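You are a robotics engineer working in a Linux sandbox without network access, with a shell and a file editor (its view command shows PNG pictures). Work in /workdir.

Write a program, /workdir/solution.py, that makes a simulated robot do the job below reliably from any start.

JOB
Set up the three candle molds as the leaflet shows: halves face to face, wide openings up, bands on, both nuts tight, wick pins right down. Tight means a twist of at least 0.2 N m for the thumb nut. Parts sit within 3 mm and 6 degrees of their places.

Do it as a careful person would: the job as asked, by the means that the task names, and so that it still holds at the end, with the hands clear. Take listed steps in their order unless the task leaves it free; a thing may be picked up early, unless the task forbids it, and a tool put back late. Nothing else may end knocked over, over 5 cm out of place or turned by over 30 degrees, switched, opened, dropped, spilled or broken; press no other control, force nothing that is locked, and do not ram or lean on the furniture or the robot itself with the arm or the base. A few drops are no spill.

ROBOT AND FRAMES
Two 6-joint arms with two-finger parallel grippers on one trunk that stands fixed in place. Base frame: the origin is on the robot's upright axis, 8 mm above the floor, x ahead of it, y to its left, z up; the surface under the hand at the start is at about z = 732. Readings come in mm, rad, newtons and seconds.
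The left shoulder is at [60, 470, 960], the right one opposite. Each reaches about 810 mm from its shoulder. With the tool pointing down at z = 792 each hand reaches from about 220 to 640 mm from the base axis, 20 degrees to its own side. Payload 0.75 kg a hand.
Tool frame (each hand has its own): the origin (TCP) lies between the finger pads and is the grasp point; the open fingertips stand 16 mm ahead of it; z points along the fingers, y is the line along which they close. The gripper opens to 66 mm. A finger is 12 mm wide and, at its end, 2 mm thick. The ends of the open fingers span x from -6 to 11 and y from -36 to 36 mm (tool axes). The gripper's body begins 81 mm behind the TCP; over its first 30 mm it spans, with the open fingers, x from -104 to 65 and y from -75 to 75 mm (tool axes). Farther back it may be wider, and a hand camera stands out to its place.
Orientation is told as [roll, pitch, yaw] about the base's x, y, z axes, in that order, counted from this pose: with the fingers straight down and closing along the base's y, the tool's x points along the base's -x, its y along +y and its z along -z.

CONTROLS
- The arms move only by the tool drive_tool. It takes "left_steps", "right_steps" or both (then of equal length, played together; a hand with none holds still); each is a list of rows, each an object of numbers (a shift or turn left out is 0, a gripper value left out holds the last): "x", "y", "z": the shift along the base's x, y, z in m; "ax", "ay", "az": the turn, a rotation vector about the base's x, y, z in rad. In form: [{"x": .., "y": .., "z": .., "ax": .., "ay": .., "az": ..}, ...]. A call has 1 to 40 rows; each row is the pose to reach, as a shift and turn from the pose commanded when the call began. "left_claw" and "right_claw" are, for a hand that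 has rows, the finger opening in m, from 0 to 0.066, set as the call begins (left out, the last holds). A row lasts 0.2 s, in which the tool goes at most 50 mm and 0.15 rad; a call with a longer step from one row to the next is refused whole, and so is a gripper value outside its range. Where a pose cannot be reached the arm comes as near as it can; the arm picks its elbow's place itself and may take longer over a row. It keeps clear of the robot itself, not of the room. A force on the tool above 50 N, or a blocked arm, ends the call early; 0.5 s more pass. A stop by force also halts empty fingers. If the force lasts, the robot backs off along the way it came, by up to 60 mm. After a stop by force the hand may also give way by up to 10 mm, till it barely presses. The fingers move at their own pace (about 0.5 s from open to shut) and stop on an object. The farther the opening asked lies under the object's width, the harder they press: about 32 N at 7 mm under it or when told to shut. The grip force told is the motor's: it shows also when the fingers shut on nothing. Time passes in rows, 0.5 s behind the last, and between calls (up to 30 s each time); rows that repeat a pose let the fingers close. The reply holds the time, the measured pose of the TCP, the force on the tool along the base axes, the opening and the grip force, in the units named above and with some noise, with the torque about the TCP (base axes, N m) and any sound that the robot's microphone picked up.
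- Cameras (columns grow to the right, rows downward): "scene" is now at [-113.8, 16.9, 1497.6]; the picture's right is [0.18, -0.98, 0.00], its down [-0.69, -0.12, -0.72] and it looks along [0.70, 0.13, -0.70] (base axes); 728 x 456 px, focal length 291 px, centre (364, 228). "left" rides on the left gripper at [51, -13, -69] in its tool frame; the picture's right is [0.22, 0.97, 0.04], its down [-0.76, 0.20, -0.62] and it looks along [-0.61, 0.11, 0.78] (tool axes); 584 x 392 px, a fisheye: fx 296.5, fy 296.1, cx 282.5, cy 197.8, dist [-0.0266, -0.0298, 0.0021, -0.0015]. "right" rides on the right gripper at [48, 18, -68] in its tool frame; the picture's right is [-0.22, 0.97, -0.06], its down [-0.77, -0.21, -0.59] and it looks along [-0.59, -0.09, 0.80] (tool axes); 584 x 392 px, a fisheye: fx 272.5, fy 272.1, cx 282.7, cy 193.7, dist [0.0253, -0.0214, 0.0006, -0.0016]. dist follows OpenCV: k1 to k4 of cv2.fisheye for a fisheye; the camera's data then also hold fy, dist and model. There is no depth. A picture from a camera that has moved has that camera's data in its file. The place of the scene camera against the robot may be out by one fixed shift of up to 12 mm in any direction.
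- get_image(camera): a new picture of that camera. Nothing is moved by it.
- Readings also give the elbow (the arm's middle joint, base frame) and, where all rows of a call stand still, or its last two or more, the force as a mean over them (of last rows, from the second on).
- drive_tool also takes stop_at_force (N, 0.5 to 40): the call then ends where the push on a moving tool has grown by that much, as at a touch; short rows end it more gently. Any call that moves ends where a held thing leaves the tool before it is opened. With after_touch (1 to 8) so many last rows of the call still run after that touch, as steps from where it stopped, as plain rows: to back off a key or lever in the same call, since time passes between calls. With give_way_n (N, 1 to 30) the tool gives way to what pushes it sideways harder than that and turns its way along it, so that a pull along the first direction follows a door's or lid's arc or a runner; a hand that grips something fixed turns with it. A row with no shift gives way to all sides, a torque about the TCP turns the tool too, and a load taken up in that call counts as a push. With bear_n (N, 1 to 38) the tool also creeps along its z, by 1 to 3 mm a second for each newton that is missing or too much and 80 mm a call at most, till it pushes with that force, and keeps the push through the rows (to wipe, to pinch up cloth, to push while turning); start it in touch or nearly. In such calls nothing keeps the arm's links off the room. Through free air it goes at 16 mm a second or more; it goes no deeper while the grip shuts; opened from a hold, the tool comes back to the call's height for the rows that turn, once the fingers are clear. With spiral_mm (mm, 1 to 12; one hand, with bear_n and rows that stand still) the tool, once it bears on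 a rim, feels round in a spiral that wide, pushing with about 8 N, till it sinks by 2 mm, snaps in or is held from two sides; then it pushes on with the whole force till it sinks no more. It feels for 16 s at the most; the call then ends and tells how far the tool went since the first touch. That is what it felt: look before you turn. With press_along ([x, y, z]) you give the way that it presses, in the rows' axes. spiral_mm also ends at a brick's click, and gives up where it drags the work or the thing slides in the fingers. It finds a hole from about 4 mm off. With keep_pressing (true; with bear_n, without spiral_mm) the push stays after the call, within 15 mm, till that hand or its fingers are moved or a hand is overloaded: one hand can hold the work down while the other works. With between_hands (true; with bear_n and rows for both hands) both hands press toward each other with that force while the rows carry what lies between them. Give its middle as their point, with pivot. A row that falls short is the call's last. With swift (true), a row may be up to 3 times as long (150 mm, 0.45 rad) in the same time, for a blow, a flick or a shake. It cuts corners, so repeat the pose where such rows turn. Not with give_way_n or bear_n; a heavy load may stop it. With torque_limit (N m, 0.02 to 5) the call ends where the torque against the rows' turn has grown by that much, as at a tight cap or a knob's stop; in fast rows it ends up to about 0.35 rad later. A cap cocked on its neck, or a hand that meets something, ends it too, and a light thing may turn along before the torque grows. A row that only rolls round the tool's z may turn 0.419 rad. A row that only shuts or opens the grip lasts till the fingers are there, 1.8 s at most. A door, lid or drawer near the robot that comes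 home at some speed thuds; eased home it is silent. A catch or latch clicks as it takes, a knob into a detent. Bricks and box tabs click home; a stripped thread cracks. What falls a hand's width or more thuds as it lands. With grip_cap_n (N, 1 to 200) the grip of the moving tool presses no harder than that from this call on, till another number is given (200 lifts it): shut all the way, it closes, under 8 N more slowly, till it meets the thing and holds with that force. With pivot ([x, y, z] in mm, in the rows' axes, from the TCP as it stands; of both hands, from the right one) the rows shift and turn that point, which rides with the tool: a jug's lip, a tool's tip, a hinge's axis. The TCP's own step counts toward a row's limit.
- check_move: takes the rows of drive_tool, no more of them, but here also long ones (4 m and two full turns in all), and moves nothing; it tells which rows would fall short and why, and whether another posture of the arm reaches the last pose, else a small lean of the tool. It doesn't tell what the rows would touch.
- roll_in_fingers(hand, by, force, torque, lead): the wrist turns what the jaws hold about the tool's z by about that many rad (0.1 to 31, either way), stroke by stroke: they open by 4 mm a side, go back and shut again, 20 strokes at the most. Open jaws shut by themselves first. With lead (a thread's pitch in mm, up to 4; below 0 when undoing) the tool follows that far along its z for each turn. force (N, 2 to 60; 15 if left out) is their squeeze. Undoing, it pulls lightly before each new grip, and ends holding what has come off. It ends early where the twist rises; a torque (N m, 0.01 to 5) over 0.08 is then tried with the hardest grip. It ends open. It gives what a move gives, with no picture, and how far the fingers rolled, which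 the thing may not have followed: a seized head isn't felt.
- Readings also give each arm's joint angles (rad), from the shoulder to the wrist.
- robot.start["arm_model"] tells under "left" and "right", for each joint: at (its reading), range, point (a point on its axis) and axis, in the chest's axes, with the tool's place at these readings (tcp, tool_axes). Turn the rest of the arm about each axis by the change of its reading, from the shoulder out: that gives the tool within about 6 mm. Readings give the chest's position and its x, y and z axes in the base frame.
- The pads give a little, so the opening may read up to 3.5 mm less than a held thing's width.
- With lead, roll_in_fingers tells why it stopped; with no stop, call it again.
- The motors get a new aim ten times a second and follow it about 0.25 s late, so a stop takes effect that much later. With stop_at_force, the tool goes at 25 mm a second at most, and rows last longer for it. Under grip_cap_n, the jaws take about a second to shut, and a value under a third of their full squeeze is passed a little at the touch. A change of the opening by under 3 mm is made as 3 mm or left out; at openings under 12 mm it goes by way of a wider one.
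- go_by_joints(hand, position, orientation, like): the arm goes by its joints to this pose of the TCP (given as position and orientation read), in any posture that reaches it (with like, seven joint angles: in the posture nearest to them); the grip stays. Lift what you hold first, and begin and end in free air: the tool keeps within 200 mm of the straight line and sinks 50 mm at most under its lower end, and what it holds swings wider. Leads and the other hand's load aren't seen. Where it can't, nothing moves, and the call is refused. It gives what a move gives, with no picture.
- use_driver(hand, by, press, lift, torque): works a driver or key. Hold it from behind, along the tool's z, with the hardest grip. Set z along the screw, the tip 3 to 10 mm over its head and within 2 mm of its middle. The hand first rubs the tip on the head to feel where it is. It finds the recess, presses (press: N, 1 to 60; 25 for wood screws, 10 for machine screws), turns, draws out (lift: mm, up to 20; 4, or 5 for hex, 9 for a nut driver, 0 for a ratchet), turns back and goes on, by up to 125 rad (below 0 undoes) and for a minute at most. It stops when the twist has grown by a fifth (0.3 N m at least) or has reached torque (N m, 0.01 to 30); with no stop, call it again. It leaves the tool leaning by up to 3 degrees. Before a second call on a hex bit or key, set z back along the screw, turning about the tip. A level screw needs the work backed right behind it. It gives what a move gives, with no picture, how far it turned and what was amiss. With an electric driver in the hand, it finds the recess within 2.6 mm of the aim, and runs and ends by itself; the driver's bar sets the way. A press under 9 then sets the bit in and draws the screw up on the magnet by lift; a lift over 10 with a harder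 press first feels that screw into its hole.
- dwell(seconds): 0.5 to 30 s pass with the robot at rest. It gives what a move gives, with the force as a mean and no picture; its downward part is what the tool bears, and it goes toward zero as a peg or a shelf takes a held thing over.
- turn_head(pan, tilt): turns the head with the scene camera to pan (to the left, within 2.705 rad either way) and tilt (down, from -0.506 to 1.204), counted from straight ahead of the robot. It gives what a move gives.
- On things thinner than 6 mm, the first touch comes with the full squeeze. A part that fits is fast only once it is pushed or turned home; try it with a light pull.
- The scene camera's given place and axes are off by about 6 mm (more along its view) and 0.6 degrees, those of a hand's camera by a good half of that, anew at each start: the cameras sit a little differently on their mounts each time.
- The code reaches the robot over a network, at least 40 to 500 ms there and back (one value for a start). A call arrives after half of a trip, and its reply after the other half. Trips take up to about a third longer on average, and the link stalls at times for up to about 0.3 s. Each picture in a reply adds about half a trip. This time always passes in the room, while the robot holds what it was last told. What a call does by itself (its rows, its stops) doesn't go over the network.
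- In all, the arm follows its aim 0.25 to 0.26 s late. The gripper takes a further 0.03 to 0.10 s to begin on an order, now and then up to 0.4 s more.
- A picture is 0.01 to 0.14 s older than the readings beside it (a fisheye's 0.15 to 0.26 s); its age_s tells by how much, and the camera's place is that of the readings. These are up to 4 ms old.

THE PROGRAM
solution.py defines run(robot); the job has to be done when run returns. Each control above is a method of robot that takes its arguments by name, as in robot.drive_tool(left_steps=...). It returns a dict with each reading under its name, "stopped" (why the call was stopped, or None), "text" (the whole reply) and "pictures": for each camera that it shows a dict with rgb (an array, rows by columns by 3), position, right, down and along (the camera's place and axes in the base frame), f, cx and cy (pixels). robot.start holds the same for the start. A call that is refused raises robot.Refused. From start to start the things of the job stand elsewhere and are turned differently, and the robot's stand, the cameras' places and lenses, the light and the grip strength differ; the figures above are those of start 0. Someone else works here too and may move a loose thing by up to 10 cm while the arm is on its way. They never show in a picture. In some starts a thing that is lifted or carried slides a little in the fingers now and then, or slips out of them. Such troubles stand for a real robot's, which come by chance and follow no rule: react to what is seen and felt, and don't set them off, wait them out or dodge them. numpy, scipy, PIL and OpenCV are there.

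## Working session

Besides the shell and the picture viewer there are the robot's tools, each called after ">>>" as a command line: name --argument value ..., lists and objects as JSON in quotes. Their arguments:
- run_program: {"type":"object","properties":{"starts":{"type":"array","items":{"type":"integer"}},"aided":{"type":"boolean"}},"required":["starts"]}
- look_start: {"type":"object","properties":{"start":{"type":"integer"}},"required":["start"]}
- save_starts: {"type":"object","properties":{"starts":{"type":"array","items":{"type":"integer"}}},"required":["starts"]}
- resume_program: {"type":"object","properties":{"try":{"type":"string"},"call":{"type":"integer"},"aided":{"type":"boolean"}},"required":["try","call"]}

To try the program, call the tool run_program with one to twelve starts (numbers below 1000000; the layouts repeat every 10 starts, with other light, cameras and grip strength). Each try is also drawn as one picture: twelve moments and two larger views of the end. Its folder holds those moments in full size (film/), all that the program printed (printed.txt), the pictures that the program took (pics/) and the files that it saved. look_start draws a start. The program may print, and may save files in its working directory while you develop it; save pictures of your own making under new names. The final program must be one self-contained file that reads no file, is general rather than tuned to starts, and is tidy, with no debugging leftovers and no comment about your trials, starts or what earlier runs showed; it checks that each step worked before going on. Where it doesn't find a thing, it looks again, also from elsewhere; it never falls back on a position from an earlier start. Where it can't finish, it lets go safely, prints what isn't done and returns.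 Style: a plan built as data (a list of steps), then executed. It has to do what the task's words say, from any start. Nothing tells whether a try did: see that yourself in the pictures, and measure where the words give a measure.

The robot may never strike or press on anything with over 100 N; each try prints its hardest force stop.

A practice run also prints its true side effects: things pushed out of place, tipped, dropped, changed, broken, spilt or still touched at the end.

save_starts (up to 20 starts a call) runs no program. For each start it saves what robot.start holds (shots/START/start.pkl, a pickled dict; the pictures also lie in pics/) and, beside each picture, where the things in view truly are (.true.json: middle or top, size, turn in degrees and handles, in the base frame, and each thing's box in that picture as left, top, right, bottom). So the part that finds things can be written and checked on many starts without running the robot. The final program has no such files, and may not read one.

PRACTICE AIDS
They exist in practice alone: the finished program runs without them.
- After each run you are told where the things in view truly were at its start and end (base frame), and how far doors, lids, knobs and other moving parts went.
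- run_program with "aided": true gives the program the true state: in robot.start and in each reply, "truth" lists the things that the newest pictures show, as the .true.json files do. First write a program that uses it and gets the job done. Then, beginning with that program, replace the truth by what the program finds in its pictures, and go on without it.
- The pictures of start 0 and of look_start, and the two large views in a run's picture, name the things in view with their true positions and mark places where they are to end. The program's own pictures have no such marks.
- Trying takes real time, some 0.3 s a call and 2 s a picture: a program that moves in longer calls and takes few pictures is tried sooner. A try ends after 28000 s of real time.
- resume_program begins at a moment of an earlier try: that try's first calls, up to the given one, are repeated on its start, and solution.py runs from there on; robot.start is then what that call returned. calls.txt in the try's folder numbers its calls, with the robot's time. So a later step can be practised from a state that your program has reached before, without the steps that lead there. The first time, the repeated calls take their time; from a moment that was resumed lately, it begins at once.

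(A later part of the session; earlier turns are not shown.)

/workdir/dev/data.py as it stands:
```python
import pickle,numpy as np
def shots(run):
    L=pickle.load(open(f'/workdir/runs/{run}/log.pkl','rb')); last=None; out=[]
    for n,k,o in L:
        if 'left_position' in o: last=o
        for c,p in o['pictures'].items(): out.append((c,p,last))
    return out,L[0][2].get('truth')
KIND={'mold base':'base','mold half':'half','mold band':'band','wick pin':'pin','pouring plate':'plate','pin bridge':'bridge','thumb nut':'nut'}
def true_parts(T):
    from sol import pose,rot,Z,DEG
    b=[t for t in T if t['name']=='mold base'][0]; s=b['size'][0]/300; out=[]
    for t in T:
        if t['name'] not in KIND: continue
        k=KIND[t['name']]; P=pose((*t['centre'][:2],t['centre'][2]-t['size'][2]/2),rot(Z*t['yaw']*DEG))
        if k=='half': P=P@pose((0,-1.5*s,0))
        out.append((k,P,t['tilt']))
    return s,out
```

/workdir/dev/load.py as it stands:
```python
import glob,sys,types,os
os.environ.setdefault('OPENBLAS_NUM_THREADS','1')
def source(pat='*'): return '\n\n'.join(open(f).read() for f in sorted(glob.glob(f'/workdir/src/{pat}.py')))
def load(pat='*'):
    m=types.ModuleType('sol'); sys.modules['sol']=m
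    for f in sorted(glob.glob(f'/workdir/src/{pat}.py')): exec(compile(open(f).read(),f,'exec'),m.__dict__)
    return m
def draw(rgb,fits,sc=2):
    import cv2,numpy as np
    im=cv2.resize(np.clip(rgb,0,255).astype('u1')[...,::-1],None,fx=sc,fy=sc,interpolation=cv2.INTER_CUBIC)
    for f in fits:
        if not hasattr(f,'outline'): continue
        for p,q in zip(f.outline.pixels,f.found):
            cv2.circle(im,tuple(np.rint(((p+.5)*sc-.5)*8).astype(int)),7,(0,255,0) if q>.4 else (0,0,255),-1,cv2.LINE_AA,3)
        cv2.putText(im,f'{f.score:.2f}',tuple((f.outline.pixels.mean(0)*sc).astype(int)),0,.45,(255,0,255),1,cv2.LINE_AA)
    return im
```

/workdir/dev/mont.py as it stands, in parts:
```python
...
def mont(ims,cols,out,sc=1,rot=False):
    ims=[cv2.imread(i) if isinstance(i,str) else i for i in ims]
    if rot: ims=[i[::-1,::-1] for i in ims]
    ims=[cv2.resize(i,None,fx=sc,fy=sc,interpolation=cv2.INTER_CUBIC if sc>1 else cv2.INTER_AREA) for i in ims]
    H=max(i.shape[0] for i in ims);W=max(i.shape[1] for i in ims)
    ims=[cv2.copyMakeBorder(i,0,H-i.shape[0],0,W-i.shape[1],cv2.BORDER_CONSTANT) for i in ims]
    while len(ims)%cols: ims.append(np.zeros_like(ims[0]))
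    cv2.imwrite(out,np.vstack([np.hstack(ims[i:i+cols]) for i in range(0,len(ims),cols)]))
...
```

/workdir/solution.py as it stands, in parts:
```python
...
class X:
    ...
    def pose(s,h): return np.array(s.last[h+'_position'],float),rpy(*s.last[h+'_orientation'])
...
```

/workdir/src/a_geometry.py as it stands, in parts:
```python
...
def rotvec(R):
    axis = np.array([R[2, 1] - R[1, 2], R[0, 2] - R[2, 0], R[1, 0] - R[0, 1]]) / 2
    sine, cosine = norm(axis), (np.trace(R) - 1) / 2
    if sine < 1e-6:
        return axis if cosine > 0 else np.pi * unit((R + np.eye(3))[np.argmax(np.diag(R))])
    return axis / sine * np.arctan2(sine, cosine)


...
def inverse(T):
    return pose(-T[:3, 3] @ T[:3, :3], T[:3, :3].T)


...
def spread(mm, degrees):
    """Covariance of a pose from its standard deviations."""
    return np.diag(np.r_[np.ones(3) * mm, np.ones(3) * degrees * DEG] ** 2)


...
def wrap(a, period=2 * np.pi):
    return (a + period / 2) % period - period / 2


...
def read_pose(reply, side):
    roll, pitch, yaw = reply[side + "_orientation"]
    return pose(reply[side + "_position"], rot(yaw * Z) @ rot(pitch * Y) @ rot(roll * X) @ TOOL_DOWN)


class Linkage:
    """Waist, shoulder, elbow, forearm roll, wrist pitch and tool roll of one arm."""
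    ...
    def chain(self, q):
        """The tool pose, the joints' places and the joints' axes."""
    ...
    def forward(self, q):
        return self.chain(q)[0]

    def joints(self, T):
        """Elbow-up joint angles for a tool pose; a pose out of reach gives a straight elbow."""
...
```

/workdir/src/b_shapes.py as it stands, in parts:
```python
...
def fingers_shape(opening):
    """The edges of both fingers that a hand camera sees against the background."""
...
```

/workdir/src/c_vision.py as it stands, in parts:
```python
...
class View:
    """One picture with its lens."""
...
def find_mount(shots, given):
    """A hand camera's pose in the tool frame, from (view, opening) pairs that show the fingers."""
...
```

```bash
cd /workdir && python3 dev/kin.py off 8 | cut -c1-130 | grep -v '+' | head -70; cat dev/fingcal.py; cat > dev/fingcal.py <<'E'
import sys; sys.path.insert(0,'dev')
from load import *; m=load(); from sol import *
from data import *; from mont import mont
np.set_printoptions(precision=2,suppress=True,linewidth=220)
ims=[]
for st in (0,3,5,8):
    S,T=shots(f'008_start{st}')
    for h in HANDS:
        Q=[(View(p),r) for c,p,r in S if c==h]; G=inverse(read_pose(Q[0][1],h))@Q[0][0].given
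        use=[(v,r[h+'_gripper_width']) for v,r in Q if r[h+'_gripper_width']>30][:14]
        M=find_mount(use,G); print(st,h,G[:3,3],M[:3,3]-G[:3,3],rotvec(M[:3,:3]@G[:3,:3].T)/DEG,Q[0][0].focal,Q[0][0].centre,Q[0][0].lens)
        if h=='left' and st in(3,8):
            for v,w in (use[0],min(use,key=lambda u:u[1])):
                f=Fit(v,fingers_shape(w),inverse(M),spread(.01,.001),[]); ims.append(draw(v.rgb*1.5,[f],1.6))
mont(ims,2,'v/a.png')
E
python3 dev/fingcal.py
```

```text
8 left off    chi 2.8 off [-8.9  4.  -1.8 33.2 22.5 20.7] g [-0. -0.  0. -0. -0.] M [ 2.  -2.7 -5.8] [-4.4  2.3  2.3]
   0 1 [ 0.2  0.2  0.4  0.1  0.3 -0.1] [-0.   0.2  0.2] [1.9 2.  1. ] [ 0.  68.4 36.3  0.2 -0.2 -0. ]
   1 2 [-0.1  0.4 -0.  -0.2  0.8  0.1] [ 0.2 -0.   0.2] [0.5 0.6 0.3] [ 0.  56.3 35.5  0.4  1.1  0. ]
   2 7 [ 0.7 -0.1  0.7  0.8  0.4  1. ] [0.2 0.5 0.1] [0.5 0.6 0.3] [ 0.  55.  35.6  0.3  1.2  0. ]
   3 2 [ 0.8  0.5 -0.1 -0.9 -0.1  0.4] [-0.   0.2  0.2] [0.4 0.4 0.2] [ 0.  56.9 35.6  0.3  1.2  0. ]
   4 1 [-0.1 -0.4  0.1  0.7  0.2  0.2] [-0.1  0.  -0.2] [0.8 0.7 0.4] [ 0.  90.3 37.1  0.4  0.8  0. ]
   5 3 [ 0.3  0.5 -0.2  0.9 -0.4 -0.4] [-0.3 -0.2  0.2] [0.6 0.5 0.3] [ 0.  83.6 38.3  1.   2.2  0. ]
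   6 4 [ 0.3 -0.4  0.4 -1.1  0.7  1.3] [ 0.1 -0.2 -0.1] [0.5 0.6 0.3] [ 0.  69.6 37.3 -0.4  0.9 -0. ]
   7 8 [ 0.7 -0.4  0.8  0.6  1.5  0.9] [-0.4  0.5 -0.1] [2.1 2.1 0.9] [ 0.  73.4 37.2  1.5  0.9  0.1]
   8 3 [ 0.4  0.8 -0.7 -0.  -0.7 -0.7] [-0.3  0.3  0. ] [1.5 1.6 1.1] [ 0.  27.  35.1 -0.1  0.4 -0. ]
   9 1 [ 0.2  0.2 -0.1 -0.2  0.3  0. ] [0. 0. 0.] [1.5 1.6 1.1] [ 0.  24.8 34.9 -0.2  0.5 -0. ]
   10 5 [-0.4  1.  -1.  -0.9 -0.9 -0.6] [-0.5  0.   0. ] [1.4 1.5 1. ] [ 0.  26.6 35.1 -0.2  0.6 -0. ]
   11 1 [-0.1  0.  -0.  -0.5 -0.4  0. ] [-0.1 -0.1 -0. ] [6.2 6.5 4.4] [ 0.  29.5 34.2 -0.1 -1.2 -0. ]
   12 11 [ 0.5 -1.   1.1  0.2  1.4 -0.9] [ 0.7 -0.1 -0.1] [0.4 0.4 0.3] [ 0.  59.4 34.2 -0.5 -0.3 -0. ]
   13 2 [-0.6 -0.3  0.2 -0.5  0.3  0. ] [-0.3 -0.2 -0.1] [1.  0.8 0.6] [ 0.  57.8 34.6 -0.8  0.2 -0. ]
   14 11 [ 0.6  1.3  0.2  1.6 -0.3  0.5] [ 0.4 -0.1  0.5] [0.6 0.5 0.3] [ 0.  43.5 35.1 -0.7  2.  -0.1]
   15 1 [ 0.1 -0.2 -0.2  0.4  0.1  0.5] [ 0.1  0.2 -0.1] [0.5 0.4 0.4] [ 0.  42.3 34.8 -0.8  1.9 -0.1]
   16 3 [-0.3 -0.3 -0.1 -1.1 -0.4 -0.2] [-0.3  0.1 -0.1] [0.6 0.4 0.3] [ 0.  44.5 35.  -0.7  2.  -0.1]
   17 2 [ 0.6  0.1 -0.5 -0.6 -0.1  0.4] [-0.1 -0.2 -0.2] [1.  1.4 0.8] [ 0.  84.4 36.9  1.1  0.2 -0. ]
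   18 3 [ 0.6  1.1 -0.5 -0.7  0.  -0.8] [-0.1  0.1  0.2] [0.9 0.7 0.4] [ 0.  51.6 33.4 -0.6 -1.2 -0. ]
   19 2 [-0.6  0.2  0.6  1.2 -0.5 -0.9] [-0.   0.2  0.3] [0.7 0.8 0.3] [ 0.  85.  38.8  1.3  2.1  0.1]
   20 22 [-0.7  0.7 -0.7 -2.9 -0.1 -1.5] [ 0.7 -0.4  0.1] [0.7 1.1 0.5] [ 0.  50.5 36.   0.1  1.2  0.1]
   21 4 [-0.9  0.9 -0.1 -0.5 -1.1 -0.4] [-0.3 -0.4  0.2] [1.  1.2 0.9] [ 0.  40.9 34.1  0.1 -0.1  0. ]
   22 2 [-0.3  0.3 -0.4  0.5  0.7  0.4] [0. 0. 0.] [0.5 0.7 0.3] [ 0.  41.7 34.9  0.5  1.2  0. ]
   23 6 [ 0.4  1.  -1.2 -0.5 -1.2 -0.4] [-0.4  0.5  0. ] [1.1 0.9 0.6] [ 0.  34.1 36.4 -0.1  1.2 -0. ]
   24 1 [ 0.6  0.3  0.3 -0.4  0.2  0.2] [-0.2  0.2  0.2] [1.6 1.6 0.5] [ 0.  77.4 37.5  1.4  0.9  0.1]
   25 27 [-0.5  0.4  0.2 -1.8 -0.9 -3.1] [ 0.1 -0.6  0.3] [0.7 0.8 0.3] [ 0.  80.  36.2  0.2 -0.4 -0. ]
   26 1 [ 0.4  0.3 -0.4 -0.2 -0.1  0.4] [-0.2  0.1  0. ] [0.8 0.9 0.3] [ 0.  77.6 35.9  0.4 -0.7 -0. ]
   27 3 [-0.3 -0.4  0.2  0.8  0.7  0.8] [ 0.1  0.2 -0.1] [1.3 1.2 0.8] [ 0.  65.4 34.5  0.8 -0.7 -0. ]
   28 3 [-0.3  1.5 -0.6  0.6 -0.8  0.5] [-0.4 -0.   0.3] [1.2 1.1 0.5] [ 0.  43.5 34.4  0.3 -0.6  0. ]
   29 6 [-0.7 -1.8  0.9  1.2  1.5 -0. ] [-0.2  0.  -0.7] [0.7 0.6 0.5] [ 0.  81.5 38.9 -0.8  3.3 -0.1]
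   30 5 [-0.9 -0.9  0.1  1.2 -0.2  0.8] [-0.2  0.5 -0.5] [0.9 1.  0.4] [ 0.  84.8 39.4 -1.2  3.3 -0.1]
   31 8 [-0.1 -0.9 -0.5  1.7 -0.6  0.7] [ 0.5  0.4 -0.6] [0.7 0.6 0.5] [ 0.  83.1 39.1  0.   3.  -0.1]
   32 5 [-0.2 -0.7 -0.3 -0.1 -0.1 -1.3] [ 0.   0.5 -0.4] [0.7 0.8 0.5] [ 0.  69.3 38.6 -0.8  3.7 -0.2]
8 right off    chi 6.0 off [ 15.9   4.7   5.4 -42.2 -33.6  82.5] g [ 0.  0. -0. -0. -0.] M [-0.4  0.2 -1.1] [ 2.2 -2.4  9.2]
   0 2 [ 0.1  0.4 -0.1 -0.2 -0.8  0.9] [-0.1  0.2  0.1] [1.4 1.7 0.9] [ 0.  64.4 36.3 -0.2 -0.3  0. ]
   1 1 [ 0.3 -0.3 -0.4  0.3 -0.1  0.2] [-0.2 -0.2 -0.2] [2.8 1.7 0.9] [ 0.  50.1 37.6  0.5  2.1  0.1]
   2 4 [ 0.2  0.3 -0.5 -1.6 -0.7 -0.8] [ 0.1 -0.3 -0. ] [2.9 1.8 0.9] [ 0.  49.4 37.5  0.6  2.2  0.1]
   3 5 [ 0.3 -0.4 -0.7 -1.5 -0.3 -0.7] [ 0.1 -0.4 -0.3] [2.6 1.6 0.8] [ 0.  52.  37.7  0.7  2.2  0.1]
   4 12 [-1.2  0.6  1.1 -0.9  0.3 -0.7] [ 0.6 -0.4  0.7] [1.4 1.1 0.4] [ 0.  80.5 36.1  0.5 -0.6 -0. ]
   5 3 [-0.9  0.3 -0.   0.3 -0.6  0.3] [-0.1 -0.3  0.1] [0.9 1.6 0.5] [ 0.  65.  35.2  0.  -0.5 -0. ]
   6 3 [-0.2  0.3 -0.  -0.1 -0.   1.3] [ 0.  -0.1  0.1] [1.3 1.8 0.9] [ 0.  53.2 33.2  0.7 -1.5 -0. ]
   7 9 [-1.2 -0.2  1.1  0.5  0.6 -0. ] [ 0.5 -0.4  0.2] [0.7 0.9 0.3] [ 0.  83.1 36.1  0.3 -0.6  0. ]
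   8 8 [ 1.4 -0.7 -0.8  0.9 -0.4 -0.5] [-0.6  0.2 -0.4] [15.3 10.1  7.6] [ 0.  22.4 35.1  0.1  1.2  0. ]
   9 6 [ 1.4 -0.3 -0.8  0.7 -0.5 -0.5] [-0.6  0.2 -0.2] [14.9 12.5  5.2] [ 0.  21.7 34.5  0.   1.1  0. ]
   10 6 [ 1.4 -0.  -0.6  1.1 -0.6 -0.2] [-0.6  0.3 -0.1] [10.5  9.4  3.1] [ 0.  23.2 34.9  0.1  1.3  0. ]
   11 12 [ 1.3  0.1  0.1  2.1 -0.8  1.1] [-0.4  0.7  0. ] [1.5 2.1 0.8] [ 0.  42.5 34.9  0.4  0.1  0. ]
   12 5 [-0.4  0.6  0.1  0.8 -0.9  1.4] [-0.3  0.1  0.3] [1.6 1.3 0.6] [ 0.  80.3 35.2 -0.8 -1.5  0. ]
   13 1 [-0.2  0.1  0.3  0.6 -0.4 -0.1] [ 0.  -0.   0.1] [0.7 1.2 0.4] [ 0.  74.3 37.6 -0.5  1.3 -0. ]
   14 2 [-0.   0.7  0.2  0.4 -0.7  0.6] [0.  0.1 0.3] [1.  1.1 0.5] [ 0.  60.4 36.  -0.1  1.1 -0. ]
   15 6 [-0.2  0.3  0.8 -0.7  1.   0.6] [ 0.5 -0.2  0.3] [1.  1.1 0.5] [ 0.  60.3 35.8 -0.1  1.  -0. ]
   16 7 [ 0.3 -0.   1.  -0.3  1.2  0.8] [0.6 0.  0.3] [0.9 1.  0.5] [ 0.  62.4 35.8 -0.1  1.  -0. ]
   17 0 [ 0. -0.  0.  0.  0.  0.] [0. 0. 0.] [63.2 63.2 63.2] [ 0.  37.  33.6  0.  -1.6 -0. ]
   18 4 [-0.5  0.5  0.6 -0.3 -0.9 -0.3] [-0.2 -0.1  0.4] [0.9 0.8 0.3] [ 0.  81.9 36.2  0.  -0.3  0. ]
   19 8 [-1.3 -0.5  0.8 -0.3 -0.2 -1.5] [ 0.4 -0.7 -0. ] [0.7 0.5 0.3] [ 0.  86.7 37.7  0.3  1.2  0. ]
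   20 5 [ 0.  -0.4  0.1  0.6 -0.9  2. ] [-0.   0.2 -0.1] [1.5 0.9 0.8] [ 0.  70.4 34.2 -0.7 -1.2  0. ]
   21 9 [ 0.2  0.2  1.1 -0.4  1.2  0.3] [ 0.5 -0.1  0.5] [0.8 0.8 0.4] [ 0.  83.9 37.6 -0.1  1.2 -0. ]
   22 2 [-0.3 -0.1  0.  -0.7  0.2 -0.4] [ 0.2 -0.1 -0. ] [0.8 0.7 0.3] [ 0.  66.9 36.6  0.6  1.5  0.1]
   23 5 [ 0.4  0.6 -0.9  0.7 -0.4  0.6] [-0.4 -0.1  0.1] [1.1 1.  0.4] [ 0.  54.  36.4  0.1  1.8  0.1]
   24 15 [ 1.1 -1.2  0.2  2.3  0.5  1. ] [-0.6  0.3 -0.4] [3.8 4.7 2.1] [ 0.  45.6 36.4  1.3  1.2  0.1]
   25 20 [ 0.3  1.6 -0.3 -1.1 -1.6 -2.3] [-0.3  0.1  0.8] [0.9 0.8 0.3] [ 0.  80.2 37.3 -0.2  0.7 -0. ]
   26 5 [ 1.2 -0.4 -0.1  1.  -0.  -0.5] [-0.5  0.1 -0.2] [10.5 16.1  9.7] [ 0.  33.5 35.6  1.3 -0.4  0. ]
   27 3 [-0.2  0.6  0.6 -0.5 -0.3  0.1] [ 0.1 -0.3  0.4] [0.8 0.8 0.3] [ 0.  72.4 37.  -0.3  1.4 -0. ]
   28 14 [-1.9 -0.6  1.6  1.   0.6 -1.3] [ 0.7 -0.5  0.2] [0.5 0.4 0.2] [ 0.  85.3 36.4 -0.1 -0.3 -0. ]
   29 14 [ 1.4 -1.6  0.9 -2.4  0.9  0.5] [-0.2  0.1 -0.8] [0.5 0.5 0.5] [ 0.  82.8 38.3  1.4  2.1  0.1]
   30 11 [ 1.6 -0.7 -0.7 -1.6 -0.3 -0.8] [-0.9  0.  -0.5] [0.8 0.9 1. ] [ 0.  71.9 38.6  0.5  3.2  0.1]
   31 7 [ 1.2 -0.7  0.6 -1.8 -0.2 -0.2] [-0.4  0.2 -0.3] [0.5 1.  0.9] [ 0.  89.1 39.7  0.8  3.   0.1]
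   32 14 [ 1.3 -1.1 -0.9 -1.  -0.6 -0.5] [-1.  -0.6 -0.5] [0.7 0.6 0.7] [ 0.  68.8 37.6  0.1  3.9  0.2]
import sys; sys.path.insert(0,'dev')
from load import *; load(); from sol import *
from mont import mont; import pickle
np.set_printoptions(precision=2,suppress=True,linewidth=220)
E=[];ims=[]
for s in range(20):
    d=pickle.load(open(f'shots/{s}/start.pkl','rb'))
    for h in HANDS:
        v=View(d['pictures'][h]); M=inverse(read_pose(d,h))@v.given
        A=adjoint(M); f=match(v,fingers_shape(d[h+'_gripper_width']),inverse(M),A@spread(3,.5)@A.T,[])
        E.append(np.r_[log(inverse(M)@inverse(f.T)),inverse(f.T)[:3,3]-M[:3,3],f.score]); E[-1][3:6]/=DEG
        if s in(0,5): ims.append(draw(v.rgb,[f],1.3))
E=np.array(E); print(np.sort(E[:,-1])); print(E[::2].mean(0),E[1::2].mean(0),E.std(0),sep='\n'); mont(ims,2,'v/a.png')
0 left [ 51.36 -11.29 -69.02] [ 0.69 -2.46 -4.14] [-0.6  -0.01  0.03] [296.5 296.1] [282.  197.3] [-0.03 -0.03  0.   -0.  ]
0 right [ 47.62  18.22 -68.3 ] [-3.85  1.08 -1.24] [0.18 0.   0.13] [272.5 272.1] [282.2 193.2] [ 0.03 -0.02  0.   -0.  ]
3 left [ 53.81 -12.51 -68.09] [ 1.23 -2.34 -1.92] [ 0.55 -0.06  1.16] [280.  279.6] [308.3 196.6] [ 0.05 -0.02  0.   -0.  ]
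3 right [ 44.91  14.01 -69.67] [-0.98 -2.9   2.63] [0.1  0.01 0.1 ] [282.2 281.7] [293.5 199.9] [ 0.04 -0.01  0.   -0.  ]
5 left [ 52.69 -18.24 -68.05] [-3.27 -0.64  4.55] [ 0.19 -0.05  0.05] [284.4 284. ] [309.  184.3] [ 0.03 -0.01  0.   -0.  ]
5 right [ 53.11  20.5  -72.56] [-1.55 -1.43  4.75] [-0.09 -0.13 -0.01] [305.6 305.2] [279.3 186.9] [ 0.01 -0.03 -0.   -0.  ]
8 left [ 56.35 -14.14 -70.44] [0.47 3.81 4.44] [0.36 0.08 1.71] [288.  287.6] [296.8 188.2] [ 0.04 -0.03  0.   -0.  ]
8 right [ 52.12  10.58 -68.91] [ 4.21 -1.66  1.74] [ 0.23 -0.04  0.25] [291.7 291.3] [293.  190.1] [ 0.02 -0.01  0.   -0.  ]
```

View /workdir/v/a.png

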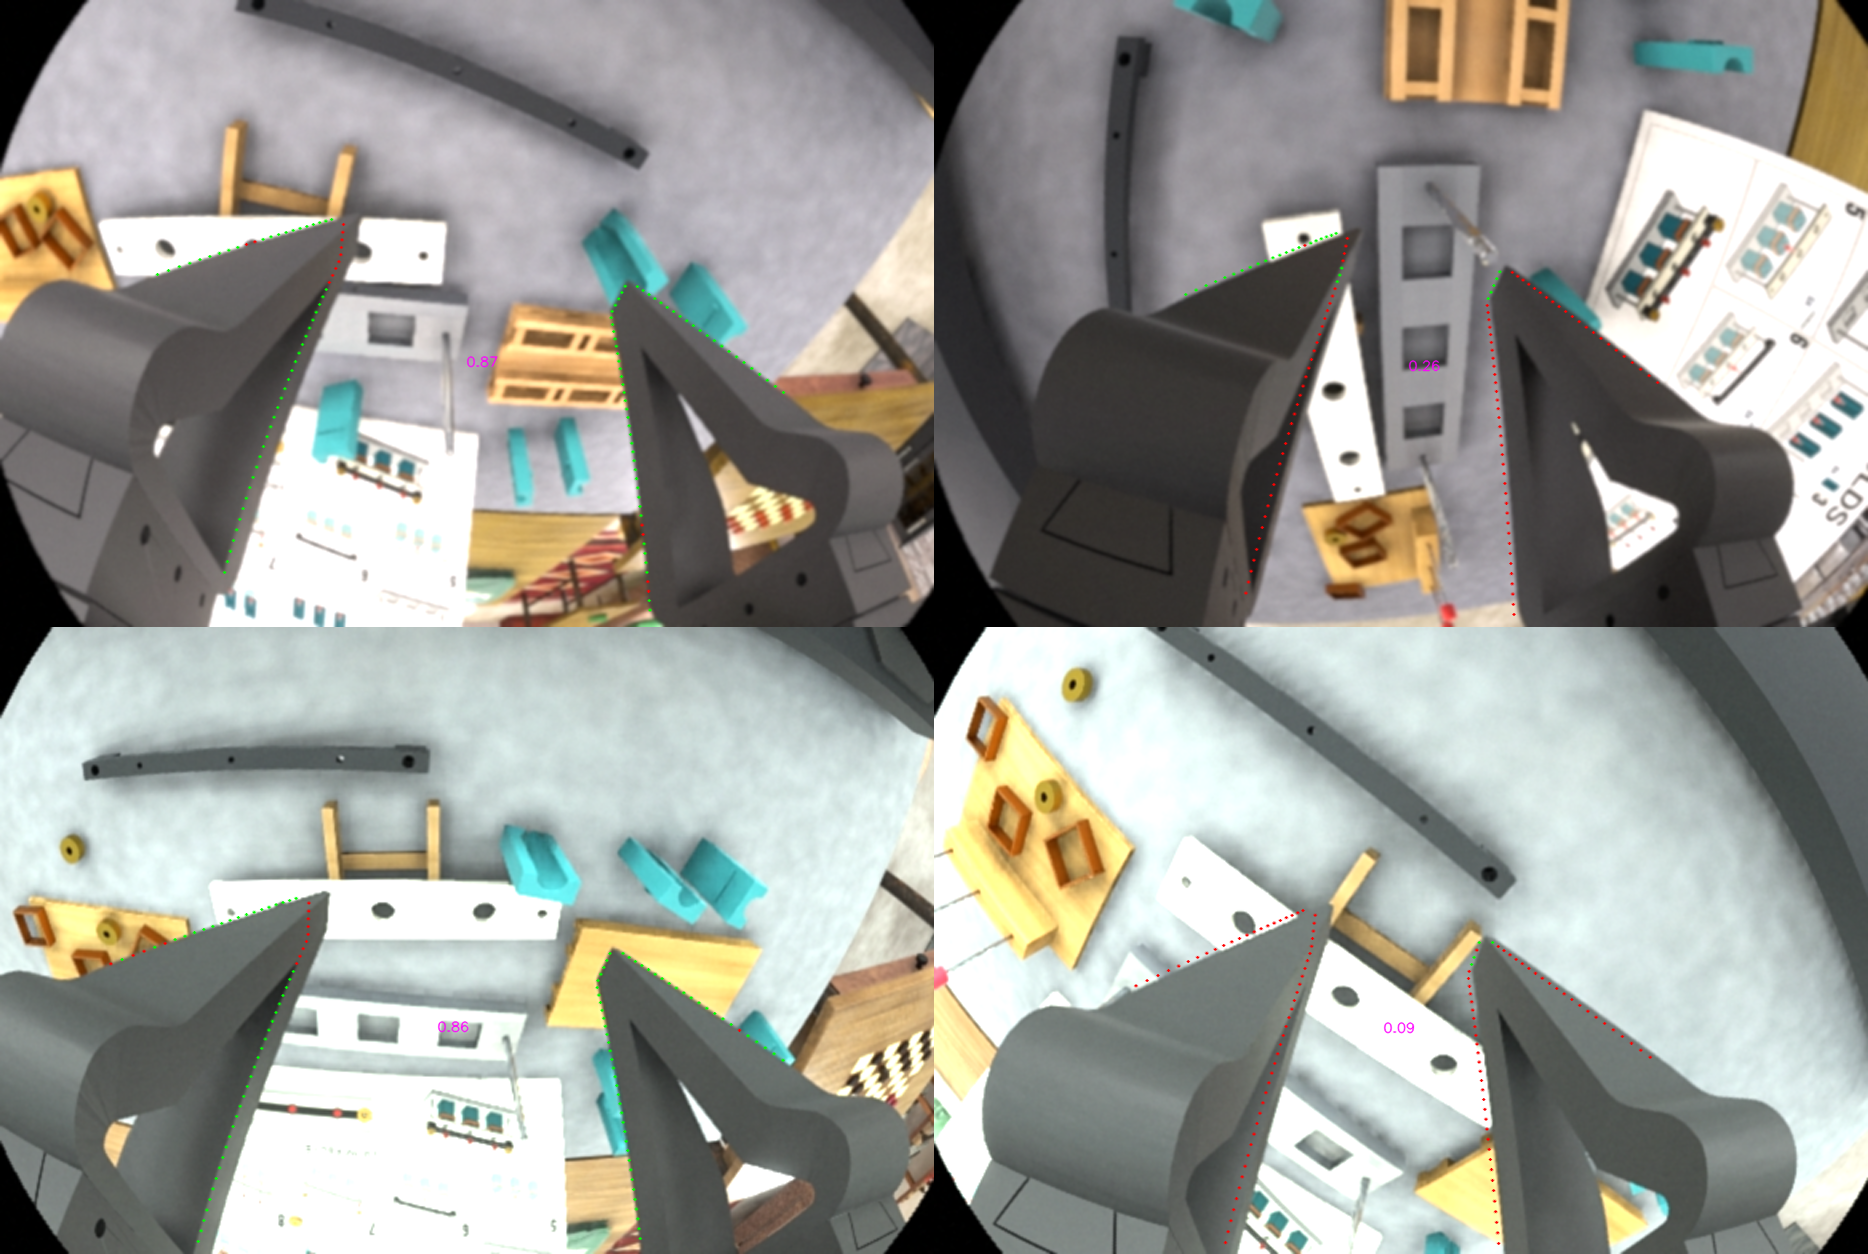

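```bash
cd /workdir && head -30 solution.py; ls runs/006_start0 runs/008_start0; cat > dev/stiff.py <<'E'
import sys; sys.path.insert(0,'dev')
from load import *; m=load(); from sol import *
from data import *
np.set_printoptions(precision=1,suppress=True,linewidth=250)
for run in sys.argv[1:]:
  L=pickle.load(open(f'runs/{run}/log.pkl','rb')); start=L[0][2]
  for h in HANDS:
    A=Linkage(start,h); C=read_pose(start,h); E=[];Tq=[];D=[];Q=[]; ql=A.joints(C)
    for n,k,o in L[1:]:
        if n!='drive_tool' or h+'_steps' not in k: continue
        r=k[h+'_steps'][-1]; g=lambda *a:np.array([r.get(x,0) for x in a])
        C=pose(C[:3,3]+1000*g('x','y','z'),rot(g('ax','ay','az'))@C[:3,:3])
        q=A.joints(read_pose(o,h)); T,P,Ax=A.chain(q); J=np.r_[np.cross(Ax,T[:3,3]-P).T/1000,Ax.T]
        E.append(wrap(A.joints(C)-q)); Tq.append(-J.T@np.r_[o[h+'_ft_force'],o[h+'_ft_torque']]); D.append(q-ql); ql=q; Q.append(q)
    E,Tq,D=map(np.array,(E,Tq,D))
    if len(E)<10: continue
    f=[np.polyfit(E[:,j],Tq[:,j],1) for j in range(6)]
    print(run,h,len(E),'K',np.array([x[0] for x in f]),'res mNm',np.array([np.std(Tq[:,j]-np.polyval(f[j],E[:,j]))*1e3 for j in range(6)]))
    f=[np.polyfit(np.sign(D[:,j]),E[:,j],1) for j in range(6)]
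    print('    band',np.array([x[0] for x in f])*1e3,'bias',np.array([x[1] for x in f])*1e3,'res',np.array([np.std(E[:,j]-np.polyval(f[j],np.sign(D[:,j])))*1e3 for j in range(6)]))
E
python3 dev/stiff.py 006_start0 008_start0 008_start3 008_start5 008_start8
```

```text
import numpy as np, pickle, cv2, time
from scipy.spatial.transform import Rotation as Rot
R0=np.diag([-1.,1,-1])
def rpy(r,p,y): return Rot.from_euler('xyz',[r,p,y]).as_matrix()@R0
def D(r=0,p=0,y=0): return rpy(*np.radians([r,p,y]))
class X:
    def __init__(s,robot):
        s.r=robot; s.last=robot.start; s.log=[('start',{},robot.start)]
    def call(s,name,**k):
        o=getattr(s.r,name)(**k); s.log.append((name,k,o))
        if 'left_position' in o: s.last=o
        return o
    def pose(s,h): return np.array(s.last[h+'_position'],float),rpy(*s.last[h+'_orientation'])
    def rel(s,h,d,w=(0,0,0),claw=None,step=35,hold=1,**k):
        d=np.array(d,float);w=np.array(w,float)
        n=int(max(1,np.ceil(np.linalg.norm(d)/step),np.ceil(np.linalg.norm(w)/0.14)))
        rows=[dict(zip(('x','y','z','ax','ay','az'),map(float,np.r_[d/1000,w]*min(1,(i+1)/n)))) for i in range(n+hold)]
        k[h+'_steps']=rows
        if claw is not None: k[h+'_claw']=claw/1000
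        return s.call('drive_tool',**k)
    def go(s,h,p,R,n=1,**k):
        for i in range(n):
            p0,Rc=s.pose(h)
            o=s.rel(h,np.array(p)-p0,Rot.from_matrix(R@Rc.T).as_rotvec(),**k)
        p0,Rc=s.pose(h)
        pass
        return o
    def pic(s,c): return s.call('get_image',camera=c)
    def save(s): pickle.dump(s.log,open('log.pkl','wb'))
def L(lean,yaw,roll=0): return D(0,-lean,yaw)@Rot.from_rotvec([0,0,np.radians(roll)]).as_matrix()
runs/006_start0:
calls.txt
film
film.png
log.pkl
pics
printed.txt
rec.pkl
solution.py

runs/008_start0:
calls.txt
film
film.png
log.pkl
pics
printed.txt
solution.py
006_start0 left 40 K [-8.2 29.7 50.  11.6  1.1  3.4] res mNm [158.1 259.  313.1  79.5 224.1  20.9]
    band [2.2 3.8 4.7 2.4 1.6 1.3] bias [-0.4  0.3 -2.3 -0.8 -0.3  0.2] res [1.8 9.  3.5 3.3 4.  2.6]
006_start0 right 40 K [-7.  33.4 57.8 -1.2 13.   1.8] res mNm [145.9 216.2 277.8  69.5 196.2  17.4]
    band [2.3 6.6 4.  0.9 2.9 1.2] bias [  6.2   9.2  -3.6 -15.   -9.8  13.1] res [2.1 6.9 4.1 3.2 3.1 3. ]
008_start0 left 42 K [-4.5  1.3 17.2  0.6 10.7 -0.1] res mNm [236.9 271.4 690.9  92.  480.   22.6]
    band [-1.   5.7  3.7  5.5  7.  -2.2] bias [ -2.6  -9.4  11.3   8.2 -21.7  -6.5] res [ 6.2  9.6 11.  23.3 14.8 22.4]
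008_start0 right 39 K [-5.  -3.4 16.2  1.6  0.8  0. ] res mNm [276.8 361.6 939.  111.7 670.5  26.8]
    band [-0.6  9.8  5.4  5.2  6.4  2.2] bias [  4.5 -15.2  18.1 -14.6 -29.8  12.5] res [ 4.7 11.8 18.  13.4 21.3 13.5]
008_start3 left 40 K [-12.   -5.2  22.5   0.9   6.1   0. ] res mNm [224.1 311.3 981.3  84.6 682.3  22.2]
    band [0.7 7.  3.3 9.3 5.7 3. ] bias [ -7.  -17.1  23.2  25.  -35.7 -23.4] res [ 5.9 11.  14.2 18.6 14.  20.6]
008_start3 right 39 K [ 4.2 -4.3 22.5  3.1  3.7 -0.1] res mNm [243.  306.1 902.6  95.4 685.7  21.7]
    band [0.6 8.1 7.1 5.3 8.4 3.4] bias [  7.4 -10.    6.7 -18.6 -17.4  15.2] res [ 4.9 11.4 15.6  8.5 16.1 11.7]
008_start5 left 39 K [ 9.4 -3.8 30.9  0.4 -8.2 -0.2] res mNm [223.  277.5 736.8  89.9 588.3  20.1]
    band [-1.   9.2 10.6  9.4  9.1 -0.2] bias [ -2.9  -7.7   8.9  10.5 -17.6 -10. ] res [ 5.5 10.4 12.5 15.6 17.7 16.3]
008_start5 right 39 K [14.4 -1.3  0.1  0.5  8.2 -0.3] res mNm [280.2 275.1 847.4 108.  572.2  20.6]
    band [-0.   6.7 -0.3  4.7  6.7  1.9] bias [  5.5 -16.5  19.2 -18.6 -24.6  14.7] res [ 4.2 14.1 25.2 12.6 21.6 12.5]
008_start8 left 39 K [-2.1  2.6 22.7  1.3 -2.9 -0.3] res mNm [262.3 314.3 819.7 108.1 631.1  28.1]
    band [ 0.   9.   6.9 11.2  1.9 -1.3] bias [ -6.6  -2.2   4.9  15.8 -20.1 -16.5] res [ 8.4  9.1 13.9 18.8 18.6 20.2]
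008_start8 right 39 K [-5.5 -7.  24.  -0.  -3.4  0.1] res mNm [206.7 341.3 935.6  87.2 697.9  20.5]
    band [ 0.4 10.5 10.6  3.6  4.1 -1.5] bias [  7.9  -7.6   6.9 -21.8 -18.3  19.2] res [ 5.4 11.8 17.7 12.  20.  12.5]
```

```bash
cd /workdir && cat > dev/stiff2.py <<'E'
import sys; sys.path.insert(0,'dev')
from load import *; m=load(); from sol import *
from data import *
np.set_printoptions(precision=1,suppress=True,linewidth=250)
run,h=sys.argv[1:]
L=pickle.load(open(f'runs/{run}/log.pkl','rb')); start=L[0][2]
A=Linkage(start,h); C=read_pose(start,h); ql=A.joints(C)
f=lambda v:' '.join(f'{x:.0f}' for x in v)
for n,k,o in L[1:]:
    if n!='drive_tool' or h+'_steps' not in k: continue
    r=k[h+'_steps'][-1]; g=lambda *a:np.array([r.get(x,0) for x in a])
    C=pose(C[:3,3]+1000*g('x','y','z'),rot(g('ax','ay','az'))@C[:3,:3]); T=read_pose(o,h); q=A.joints(T)
    print(len(k[h+'_steps']),'q',f(q/DEG),'|',''.join('+' if d>0 else '-' for d in q-ql),f(wrap(A.joints(C)-q)*1e3),'|',f(C[:3,3]-T[:3,3]),'|',f(rotvec(C[:3,:3]@T[:3,:3].T)*1e3),'|',f(o[h+'_ft_force']),f(np.array(o[h+'_ft_torque'])*100)); ql=q
E
python3 dev/stiff2.py 008_start3 left; sed -n 44,200p runs/006_start0/solution.py
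```

```text
21 q -16 16 91 2 54 62 | +-++-+ -6 -34 35 32 -48 -25 | 0 2 8 | 7 -52 7 | 4 -2 0 6 9 1
3 q -11 11 96 7 55 66 | +-++++ -8 -27 35 39 -42 -31 | -1 2 4 | 16 -42 4 | 4 -0 1 -8 -6 -2
3 q -17 12 94 5 51 59 | -+---- -5 -0 10 25 -40 -28 | 5 -1 0 | 1 -35 10 | -3 1 -1 4 6 -1
3 q -21 16 89 -1 46 55 | -+---- -6 -3 14 25 -44 -31 | 4 -1 1 | -4 -34 14 | -3 0 -0 8 5 -1
3 q -16 15 92 2 50 60 | +-++++ -7 -30 29 38 -33 -26 | -1 2 7 | 14 -41 3 | 3 -1 -0 -6 -6 0
5 q -21 2 113 5 47 39 | --++-- -15 -23 26 40 -30 -42 | -2 -0 3 | 8 -36 5 | 3 -1 -0 1 10 1
9 q -28 14 84 6 88 33 | -+-++- -11 -1 10 23 -21 -17 | 2 -1 -2 | 15 -23 0 | -3 1 -1 -7 -9 2
11 q -16 4 107 -1 74 85 | +-+--+ -5 -23 30 15 -47 -6 | 1 1 -1 | 2 -42 -3 | 3 -1 1 4 6 0
11 q -36 34 55 8 87 64 | -+-++- -7 -14 24 21 -34 -19 | 2 -1 1 | 0 -33 6 | -4 4 -1 -8 -4 0
12 q -13 -1 114 8 49 69 | +-++-+ -9 -22 32 36 -48 -38 | 0 1 1 | 8 -45 5 | 4 -1 -0 7 4 3
3 q -8 -5 119 13 53 74 | +-++++ -12 -19 30 38 -42 -41 | -0 0 0 | 15 -40 2 | 2 -0 -1 -5 -8 -2
3 q -13 -3 116 10 49 68 | -+---- -11 5 11 32 -48 -37 | 6 -2 -2 | 5 -38 2 | -2 -0 -1 3 5 0
3 q -18 1 112 4 44 64 | -+---- -10 3 10 35 -47 -37 | 6 -2 -0 | 3 -40 6 | -2 1 -0 6 8 -1
3 q -13 -1 115 8 48 69 | +-++++ -6 -16 21 36 -34 -33 | 1 2 2 | 12 -36 5 | 2 -1 -1 -2 -8 -3
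6 q -21 -28 139 1 49 57 | --+-+- -21 -14 30 32 -43 -48 | -1 -1 -4 | 1 -31 10 | 2 -1 0 6 5 -1
9 q -14 10 100 5 51 91 | ++-+++ -1 -2 8 23 -40 -15 | 6 1 1 | 6 -37 2 | -3 0 -0 -5 -10 0
7 q -15 27 66 4 80 67 | -+--+- -9 -11 21 18 -36 -18 | 2 -2 0 | 7 -31 5 | -5 1 -2 -3 -9 -3
8 q -28 16 85 3 65 32 | --+--- -11 -28 23 23 -26 -26 | -2 -1 7 | -2 -37 7 | 3 -2 0 6 0 -3
3 q -23 12 90 6 69 37 | +-++++ -8 -26 23 32 -27 -21 | 0 2 6 | 12 -40 3 | 4 -1 0 -1 1 1
3 q -28 13 87 3 64 32 | -+---- -6 -5 11 21 -24 -21 | 2 -0 -0 | 4 -24 9 | -0 0 0 3 5 0
3 q -32 17 83 -2 60 28 | -+---- -8 -7 13 20 -29 -22 | 1 -1 1 | -2 -25 10 | -3 2 -1 7 6 -2
3 q -27 16 86 1 63 33 | +-++++ -11 -29 21 34 -16 -20 | -2 2 8 | 13 -35 1 | 3 -3 -0 -4 -9 2
7 q -16 5 95 -3 80 66 | +-+-++ -8 -27 28 18 -31 -8 | -2 1 2 | 9 -34 -2 | 3 -1 1 -2 -7 1
12 q -32 -18 125 1 55 3 | --++-- -18 -7 17 32 -23 -37 | -0 -0 -2 | 8 -22 7 | 3 -1 1 3 7 0
15 q -4 8 97 -7 54 82 | ++---+ -4 -10 21 18 -43 -13 | 2 2 0 | 12 -33 8 | -3 -1 -0 4 -8 -3
30 q -64 31 64 3 67 -82 | -+-++- 4 2 -8 -10 -1 1 | 1 -1 1 | -10 6 4 | -2 5 -2 -7 -4 -2
38 q -14 31 63 0 88 124 | ++--++ 3 -49 54 -1 -58 7 | -1 2 8 | -14 -51 -4 | 1 -0 -0 1 -11 4
11 q -31 7 93 5 82 68 | --++-- -16 -31 33 24 -40 -24 | -2 -1 3 | -1 -47 0 | 3 -2 1 -1 3 2
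10 q -45 40 49 7 67 94 | -+-+-+ -3 -27 55 20 -74 -15 | 3 -2 2 | -23 -43 1 | -4 4 -1 3 7 -5
12 q -19 13 94 5 81 39 | +-+-+- -1 -24 22 17 -22 -12 | -1 3 3 | 8 -28 4 | 3 -1 -1 -3 -8 -2
8 q -26 20 82 -2 71 78 | -+---+ -9 -12 23 16 -45 -11 | 2 -2 -0 | -2 -36 0 | -3 2 -0 6 3 -1
39 q -49 45 47 -8 67 -135 | -+---- 4 -14 23 -28 -32 19 | -0 -3 4 | -33 -1 -7 | -3 5 -1 -5 0 -2
2 q -50 45 47 -8 66 -140 | -++--- 5 -7 12 -29 -26 17 | 0 -3 3 | -32 3 -6 | -2 4 -0 9 3 -2
31 q -17 3 112 13 56 30 | +-++-+ -13 -16 24 40 -28 -39 | -0 1 1 | 18 -34 1 | 3 -1 0 -2 12 4
8 q -37 18 79 0 72 19 | -+--+- -6 -3 -1 20 -11 -15 | 2 -1 2 | 5 -22 7 | -3 3 -2 -2 -5 0
23 q -18 46 42 -4 66 142 | ++---+ 3 -36 72 -10 -81 15 | 2 -0 2 | -17 -42 -4 | -5 2 -1 -4 -2 1
11 q -23 36 70 25 32 89 | --++-- -7 -40 36 67 -49 -68 | -1 -2 19 | -15 -61 -0 | 5 -2 -0 2 9 6
6 q -31 31 80 30 29 64 | --++-- -5 -31 28 88 -38 -93 | 1 -0 16 | -21 -56 7 | 4 -3 0 8 8 4
5 q -18 28 78 23 43 75 | +---++ -5 -30 7 46 -35 -46 | 5 -1 20 | -6 -69 5 | -0 0 -2 3 -8 -3
16 q 16 -19 107 3 92 15 | +-+-+- -17 -10 22 16 -14 -23 | -2 -2 -4 | 17 1 6 | 2 -0 2 8 -9 0
def run(robot):
    x=X(robot); rec=[]
    H=('left','right'); cmd={h:x.pose(h) for h in H}
    def play(Q,tag):
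        k={}
        for h in H:
            P=[fk(h,q) for q in Q[h]]; k[h+'_steps']=rows_of(cmd[h],P); cmd[h]=P[-1]
        o=x.call('drive_tool',**k); rec.append((tag,o['clock'],{h:(Q[h][-1],ik(h,*x.pose(h)),o[h+'_ft_force']+o[h+'_ft_torque']) for h in H}))
    def to(q1,n=15):
        play({h:[ik(h,*cmd[h])+(q1[h]-ik(h,*cmd[h]))*(i+1)/n for i in range(n)] for h in H},'go')
    try:
        for P in ({'left':([330,200,960],L(0,0)),'right':([400,-400,900],L(0,0))},{'left':([650,450,980],L(30,0)),'right':([300,0,900],L(10,60))}):
            q0={h:ik(h,np.array(P[h][0],float),P[h][1]) for h in H}; to(q0,25)
            for d in list(np.arange(0,.03,.004))+list(np.arange(.03,-.03,-.004))+list(np.arange(-.03,0.01,.004)):
                play({h:[q0[h]+d] for h in H},'step')
            for i in range(3): play({h:[q0[h]+d]*10 for h in H},'hold')
            for amp,per in((.02,2),(.02,4),(.01,2),(0.03,2)):
                for sg in (1,-1):
                    play({h:[q0[h]+sg*.04] for h in H},'off')
                    play({h:[q0[h]+amp*(1-i/12)*np.cos(2*np.pi*i/per) for i in range(13)] for h in H},f'dith{amp},{per}')
        b=robot.start['truth'][0]; s=b['size'][0]/300; a=np.radians(b['yaw']); u=np.array([np.cos(a),np.sin(a),0]); u*=np.sign(u[1])
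        c=np.array(b['centre']); c[2]=b['foot_top_z'][1]-30
        G={'left':(c+u*136*s,L(45,-30)),'right':(c-u*136*s,L(45,40))}
        for h in H: x.go(h,G[h][0]+[-30,0,90],G[h][1]); 
        for h in H: x.go(h,G[h][0],G[h][1],n=2,claw=40); x.pic(h)
        def both(d,n,**k):
            r=[dict(zip('xyz',map(float,np.array(d)/1000*(i+1)/n))) for i in range(n)]
            o=x.call('drive_tool',left_steps=r,right_steps=r,**k); t=x.pic('scene')['truth'][0]
            print(o['stopped'],[(o[h+'_position'],o[h+'_ft_force'],o[h+'_gripper_width'],o[h+'_grip_force']) for h in H],t['centre'],t['tilt'])
        both([0,0,0],5,left_claw=0,right_claw=0); both([0,0,30],5); both([0,0,50],8); x.pic('left')
        both([-150,-30,0],15);both([-160,-30,0],15); both([0,0,-60],8);both([0,0,-20],5)
        both([0,0,0],5,left_claw=0.04,right_claw=0.04); both([0,0,80],5)
    finally: x.save(); pickle.dump(rec,open('rec.pkl','wb'))
```

```bash
cd /workdir && cat > dev/stiff3.py <<'E'
import sys; sys.path.insert(0,'dev')
from load import *; m=load(); from sol import *
from data import *
from scipy.optimize import least_squares
np.set_printoptions(precision=1,suppress=True,linewidth=250)
for run in sys.argv[1:]:
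  L=pickle.load(open(f'runs/{run}/log.pkl','rb')); start=L[0][2]
  for h in HANDS:
    A=Linkage(start,h); q0=ql=A.joints(read_pose(start,h)); t=np.zeros(3); R=np.eye(3); rec=[]
    for n,k,o in L[1:]:
        if n!='drive_tool' or h+'_steps' not in k: continue
        r=k[h+'_steps'][-1]; g=lambda *a:np.array([r.get(x,0) for x in a])
        t=t+1000*g('x','y','z'); R=rot(g('ax','ay','az'))@R
        q=A.joints(read_pose(o,h)); T,P,Ax=A.chain(q); J=np.r_[np.cross(Ax,T[:3,3]-P).T/1000,Ax.T]
        rec.append((t,R,q,np.sign(q-ql),-J.T@np.r_[o[h+'_ft_force'],o[h+'_ft_torque']])); ql=q
    def E(x):
        T0=A.forward(q0+x[:6]+x[12:18])
        return np.array([wrap(A.joints(pose(T0[:3,3]+t,R@T0[:3,:3]))-q-x[:6]) for t,R,q,s,_ in rec])
    S=np.array([r[3] for r in rec]); Tq=np.array([r[4] for r in rec])
    x=least_squares(lambda x:np.r_[(E(x)-S*x[6:12]-x[18:]).ravel(),x[12:]*.3],np.zeros(24),loss='soft_l1',f_scale=.004).x; e=E(x)
    print(run,h,'d',x[:6]*1e3,'band',x[6:12]*1e3,'e0',x[12:18]*1e3,'bias',x[18:]*1e3,'res',np.median(np.abs(e-S*x[6:12]-x[18:]),0)*1.5e3)
    f=[np.polyfit(e[:,j],Tq[:,j],1) for j in range(6)]
    print('     K',np.array([x[0] for x in f]),'res mNm',np.array([np.std(Tq[:,j]-np.polyval(f[j],e[:,j]))*1e3 for j in range(6)]),'tau.sign',(Tq*S).mean(0)*1e3)
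E
python3 dev/stiff3.py 008_start0 008_start3 008_start5 008_start8
```

```text
008_start0 left d [   0.2  -13.9  -12.6    0.1    4.8 -134.7] band [1.9 9.3 6.1 2.  3.1 3.5] e0 [-0.1  2.  -0.1  0.1  0.5 -0.2] bias [ 0.1 -2.   0.1 -0.1 -0.5  0.2] res [1.6 2.8 3.2 2.2 4.2 3.9]
     K [13.7  6.1 91.6 -0.9 59.8  1.5] res mNm [236.  265.1 393.4  93.  426.7  21.6] tau.sign [ 46.6  65.8 693.    7.  255.4   8.3]
008_start0 right d [ -0.6 -14.3 -15.3  -0.1   6.6 -61.2] band [-0.2 11.5  7.1  3.3  4.2  2.4] e0 [-0.   3.3 -1.2 -0.2  1.4 -0. ] bias [ 0.  -3.3  1.2  0.2 -1.4  0. ] res [2.4 3.5 3.  2.6 3.8 3.7]
     K [ 15.1  -7.5 111.2   9.1  10.6   2.1] res mNm [275.3 353.6 493.4 106.7 668.2  24.9] tau.sign [  8.7 -52.3 906.8  50.8  18.3  15.9]
008_start3 left d [  -0.7  -17.9  -12.     1.     7.8 -156.9] band [ 1.1 11.3  7.4  3.4  4.5  2.5] e0 [ 0.   2.3 -0.4 -0.5  0.8  0.3] bias [-0.  -2.3  0.4  0.5 -0.8 -0.3] res [3.1 5.8 4.8 3.1 4.4 3.6]
     K [ 0.7 -8.1 83.9  1.1  7.5  0.2] res mNm [235.2 302.2 592.3  86.5 687.1  22.2] tau.sign [  69.7 -131.1  924.6    3.5  104.2    5. ]
008_start3 right d [  -2.2   -9.8  -21.5   -1.6   10.1 -156.6] band [0.9 9.5 7.6 2.9 4.9 4. ] e0 [-0.5  4.3 -2.  -0.6  1.6 -0.7] bias [ 0.5 -4.3  2.   0.6 -1.6  0.7] res [3.3 8.1 6.5 3.2 4.2 4.9]
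     K [12.9 -8.1 55.7  6.  24.2  1. ] res mNm [239.5 296.1 754.4  96.9 665.2  20.8] tau.sign [ -22.4 -177.6  943.1   17.6  216.     3.9]
008_start5 left d [ -2.5 -17.4  -3.1   1.4  -2.2 104.4] band [ 1.6 10.9  7.   2.2  3.6  3. ] e0 [-0.9  1.   0.9  0.6  0.2 -0.7] bias [ 0.9 -1.  -0.9 -0.6 -0.2  0.7] res [2.3 5.8 4.5 1.9 3.4 4.5]
     K [-2.9 -6.5 77.4  0.8 -5.4  0.8] res mNm [229.  271.4 545.6  90.2 609.6  20. ] tau.sign [-90.2 -61.2 840.7   8.3 -88.    1.8]
008_start5 right d [  1.3 -18.3  -2.5   1.   -4.1 116.2] band [ 0.6 10.5  6.   1.9  2.8  2.6] e0 [ 1.2  1.3  2.1 -1.2 -2.3  0.8] bias [-1.2 -1.3 -2.1  1.2  2.3 -0.8] res [2.4 4.2 3.  2.8 3.9 3.6]
     K [31.5 -1.1 85.6 -2.5  3.3 -0.5] res mNm [274.  275.6 578.6 107.8 601.2  20.8] tau.sign [ 60.6   3.7 794.1  16.   46.3  -1.9]
008_start8 left d [  1.3 -13.8 -12.8  -0.1   4.6 -41.7] band [2.2 8.3 7.5 3.5 3.6 3.8] e0 [-0.1  0.7  0.5  0.4 -0.  -0.5] bias [ 0.1 -0.7 -0.5 -0.4  0.   0.5] res [2.7 3.4 6.9 2.4 4.3 4. ]
     K [-11.1  -4.9  45.    8.1   6.6   1.1] res mNm [258.1 312.2 738.9 104.2 631.4  27.9] tau.sign [  4.2 -42.2 836.   52.9  10.5  11.1]
008_start8 right d [   2.9  -18.    -5.3    1.8    0.2 -152. ] band [ 1.8 10.8 10.   3.4  4.   2.9] e0 [ 0.8  0.1  2.9 -1.5 -3.3  1.4] bias [-0.8 -0.1 -2.9  1.5  3.3 -1.4] res [3.8 8.5 7.6 4.  5.2 4.3]
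     K [ -0.2 -11.3  55.1  -0.7   7.3   0.7] res mNm [208.9 325.4 769.1  87.1 699.4  20.1] tau.sign [  56.8 -199.4 1007.    14.5   81.6   10.1]
```

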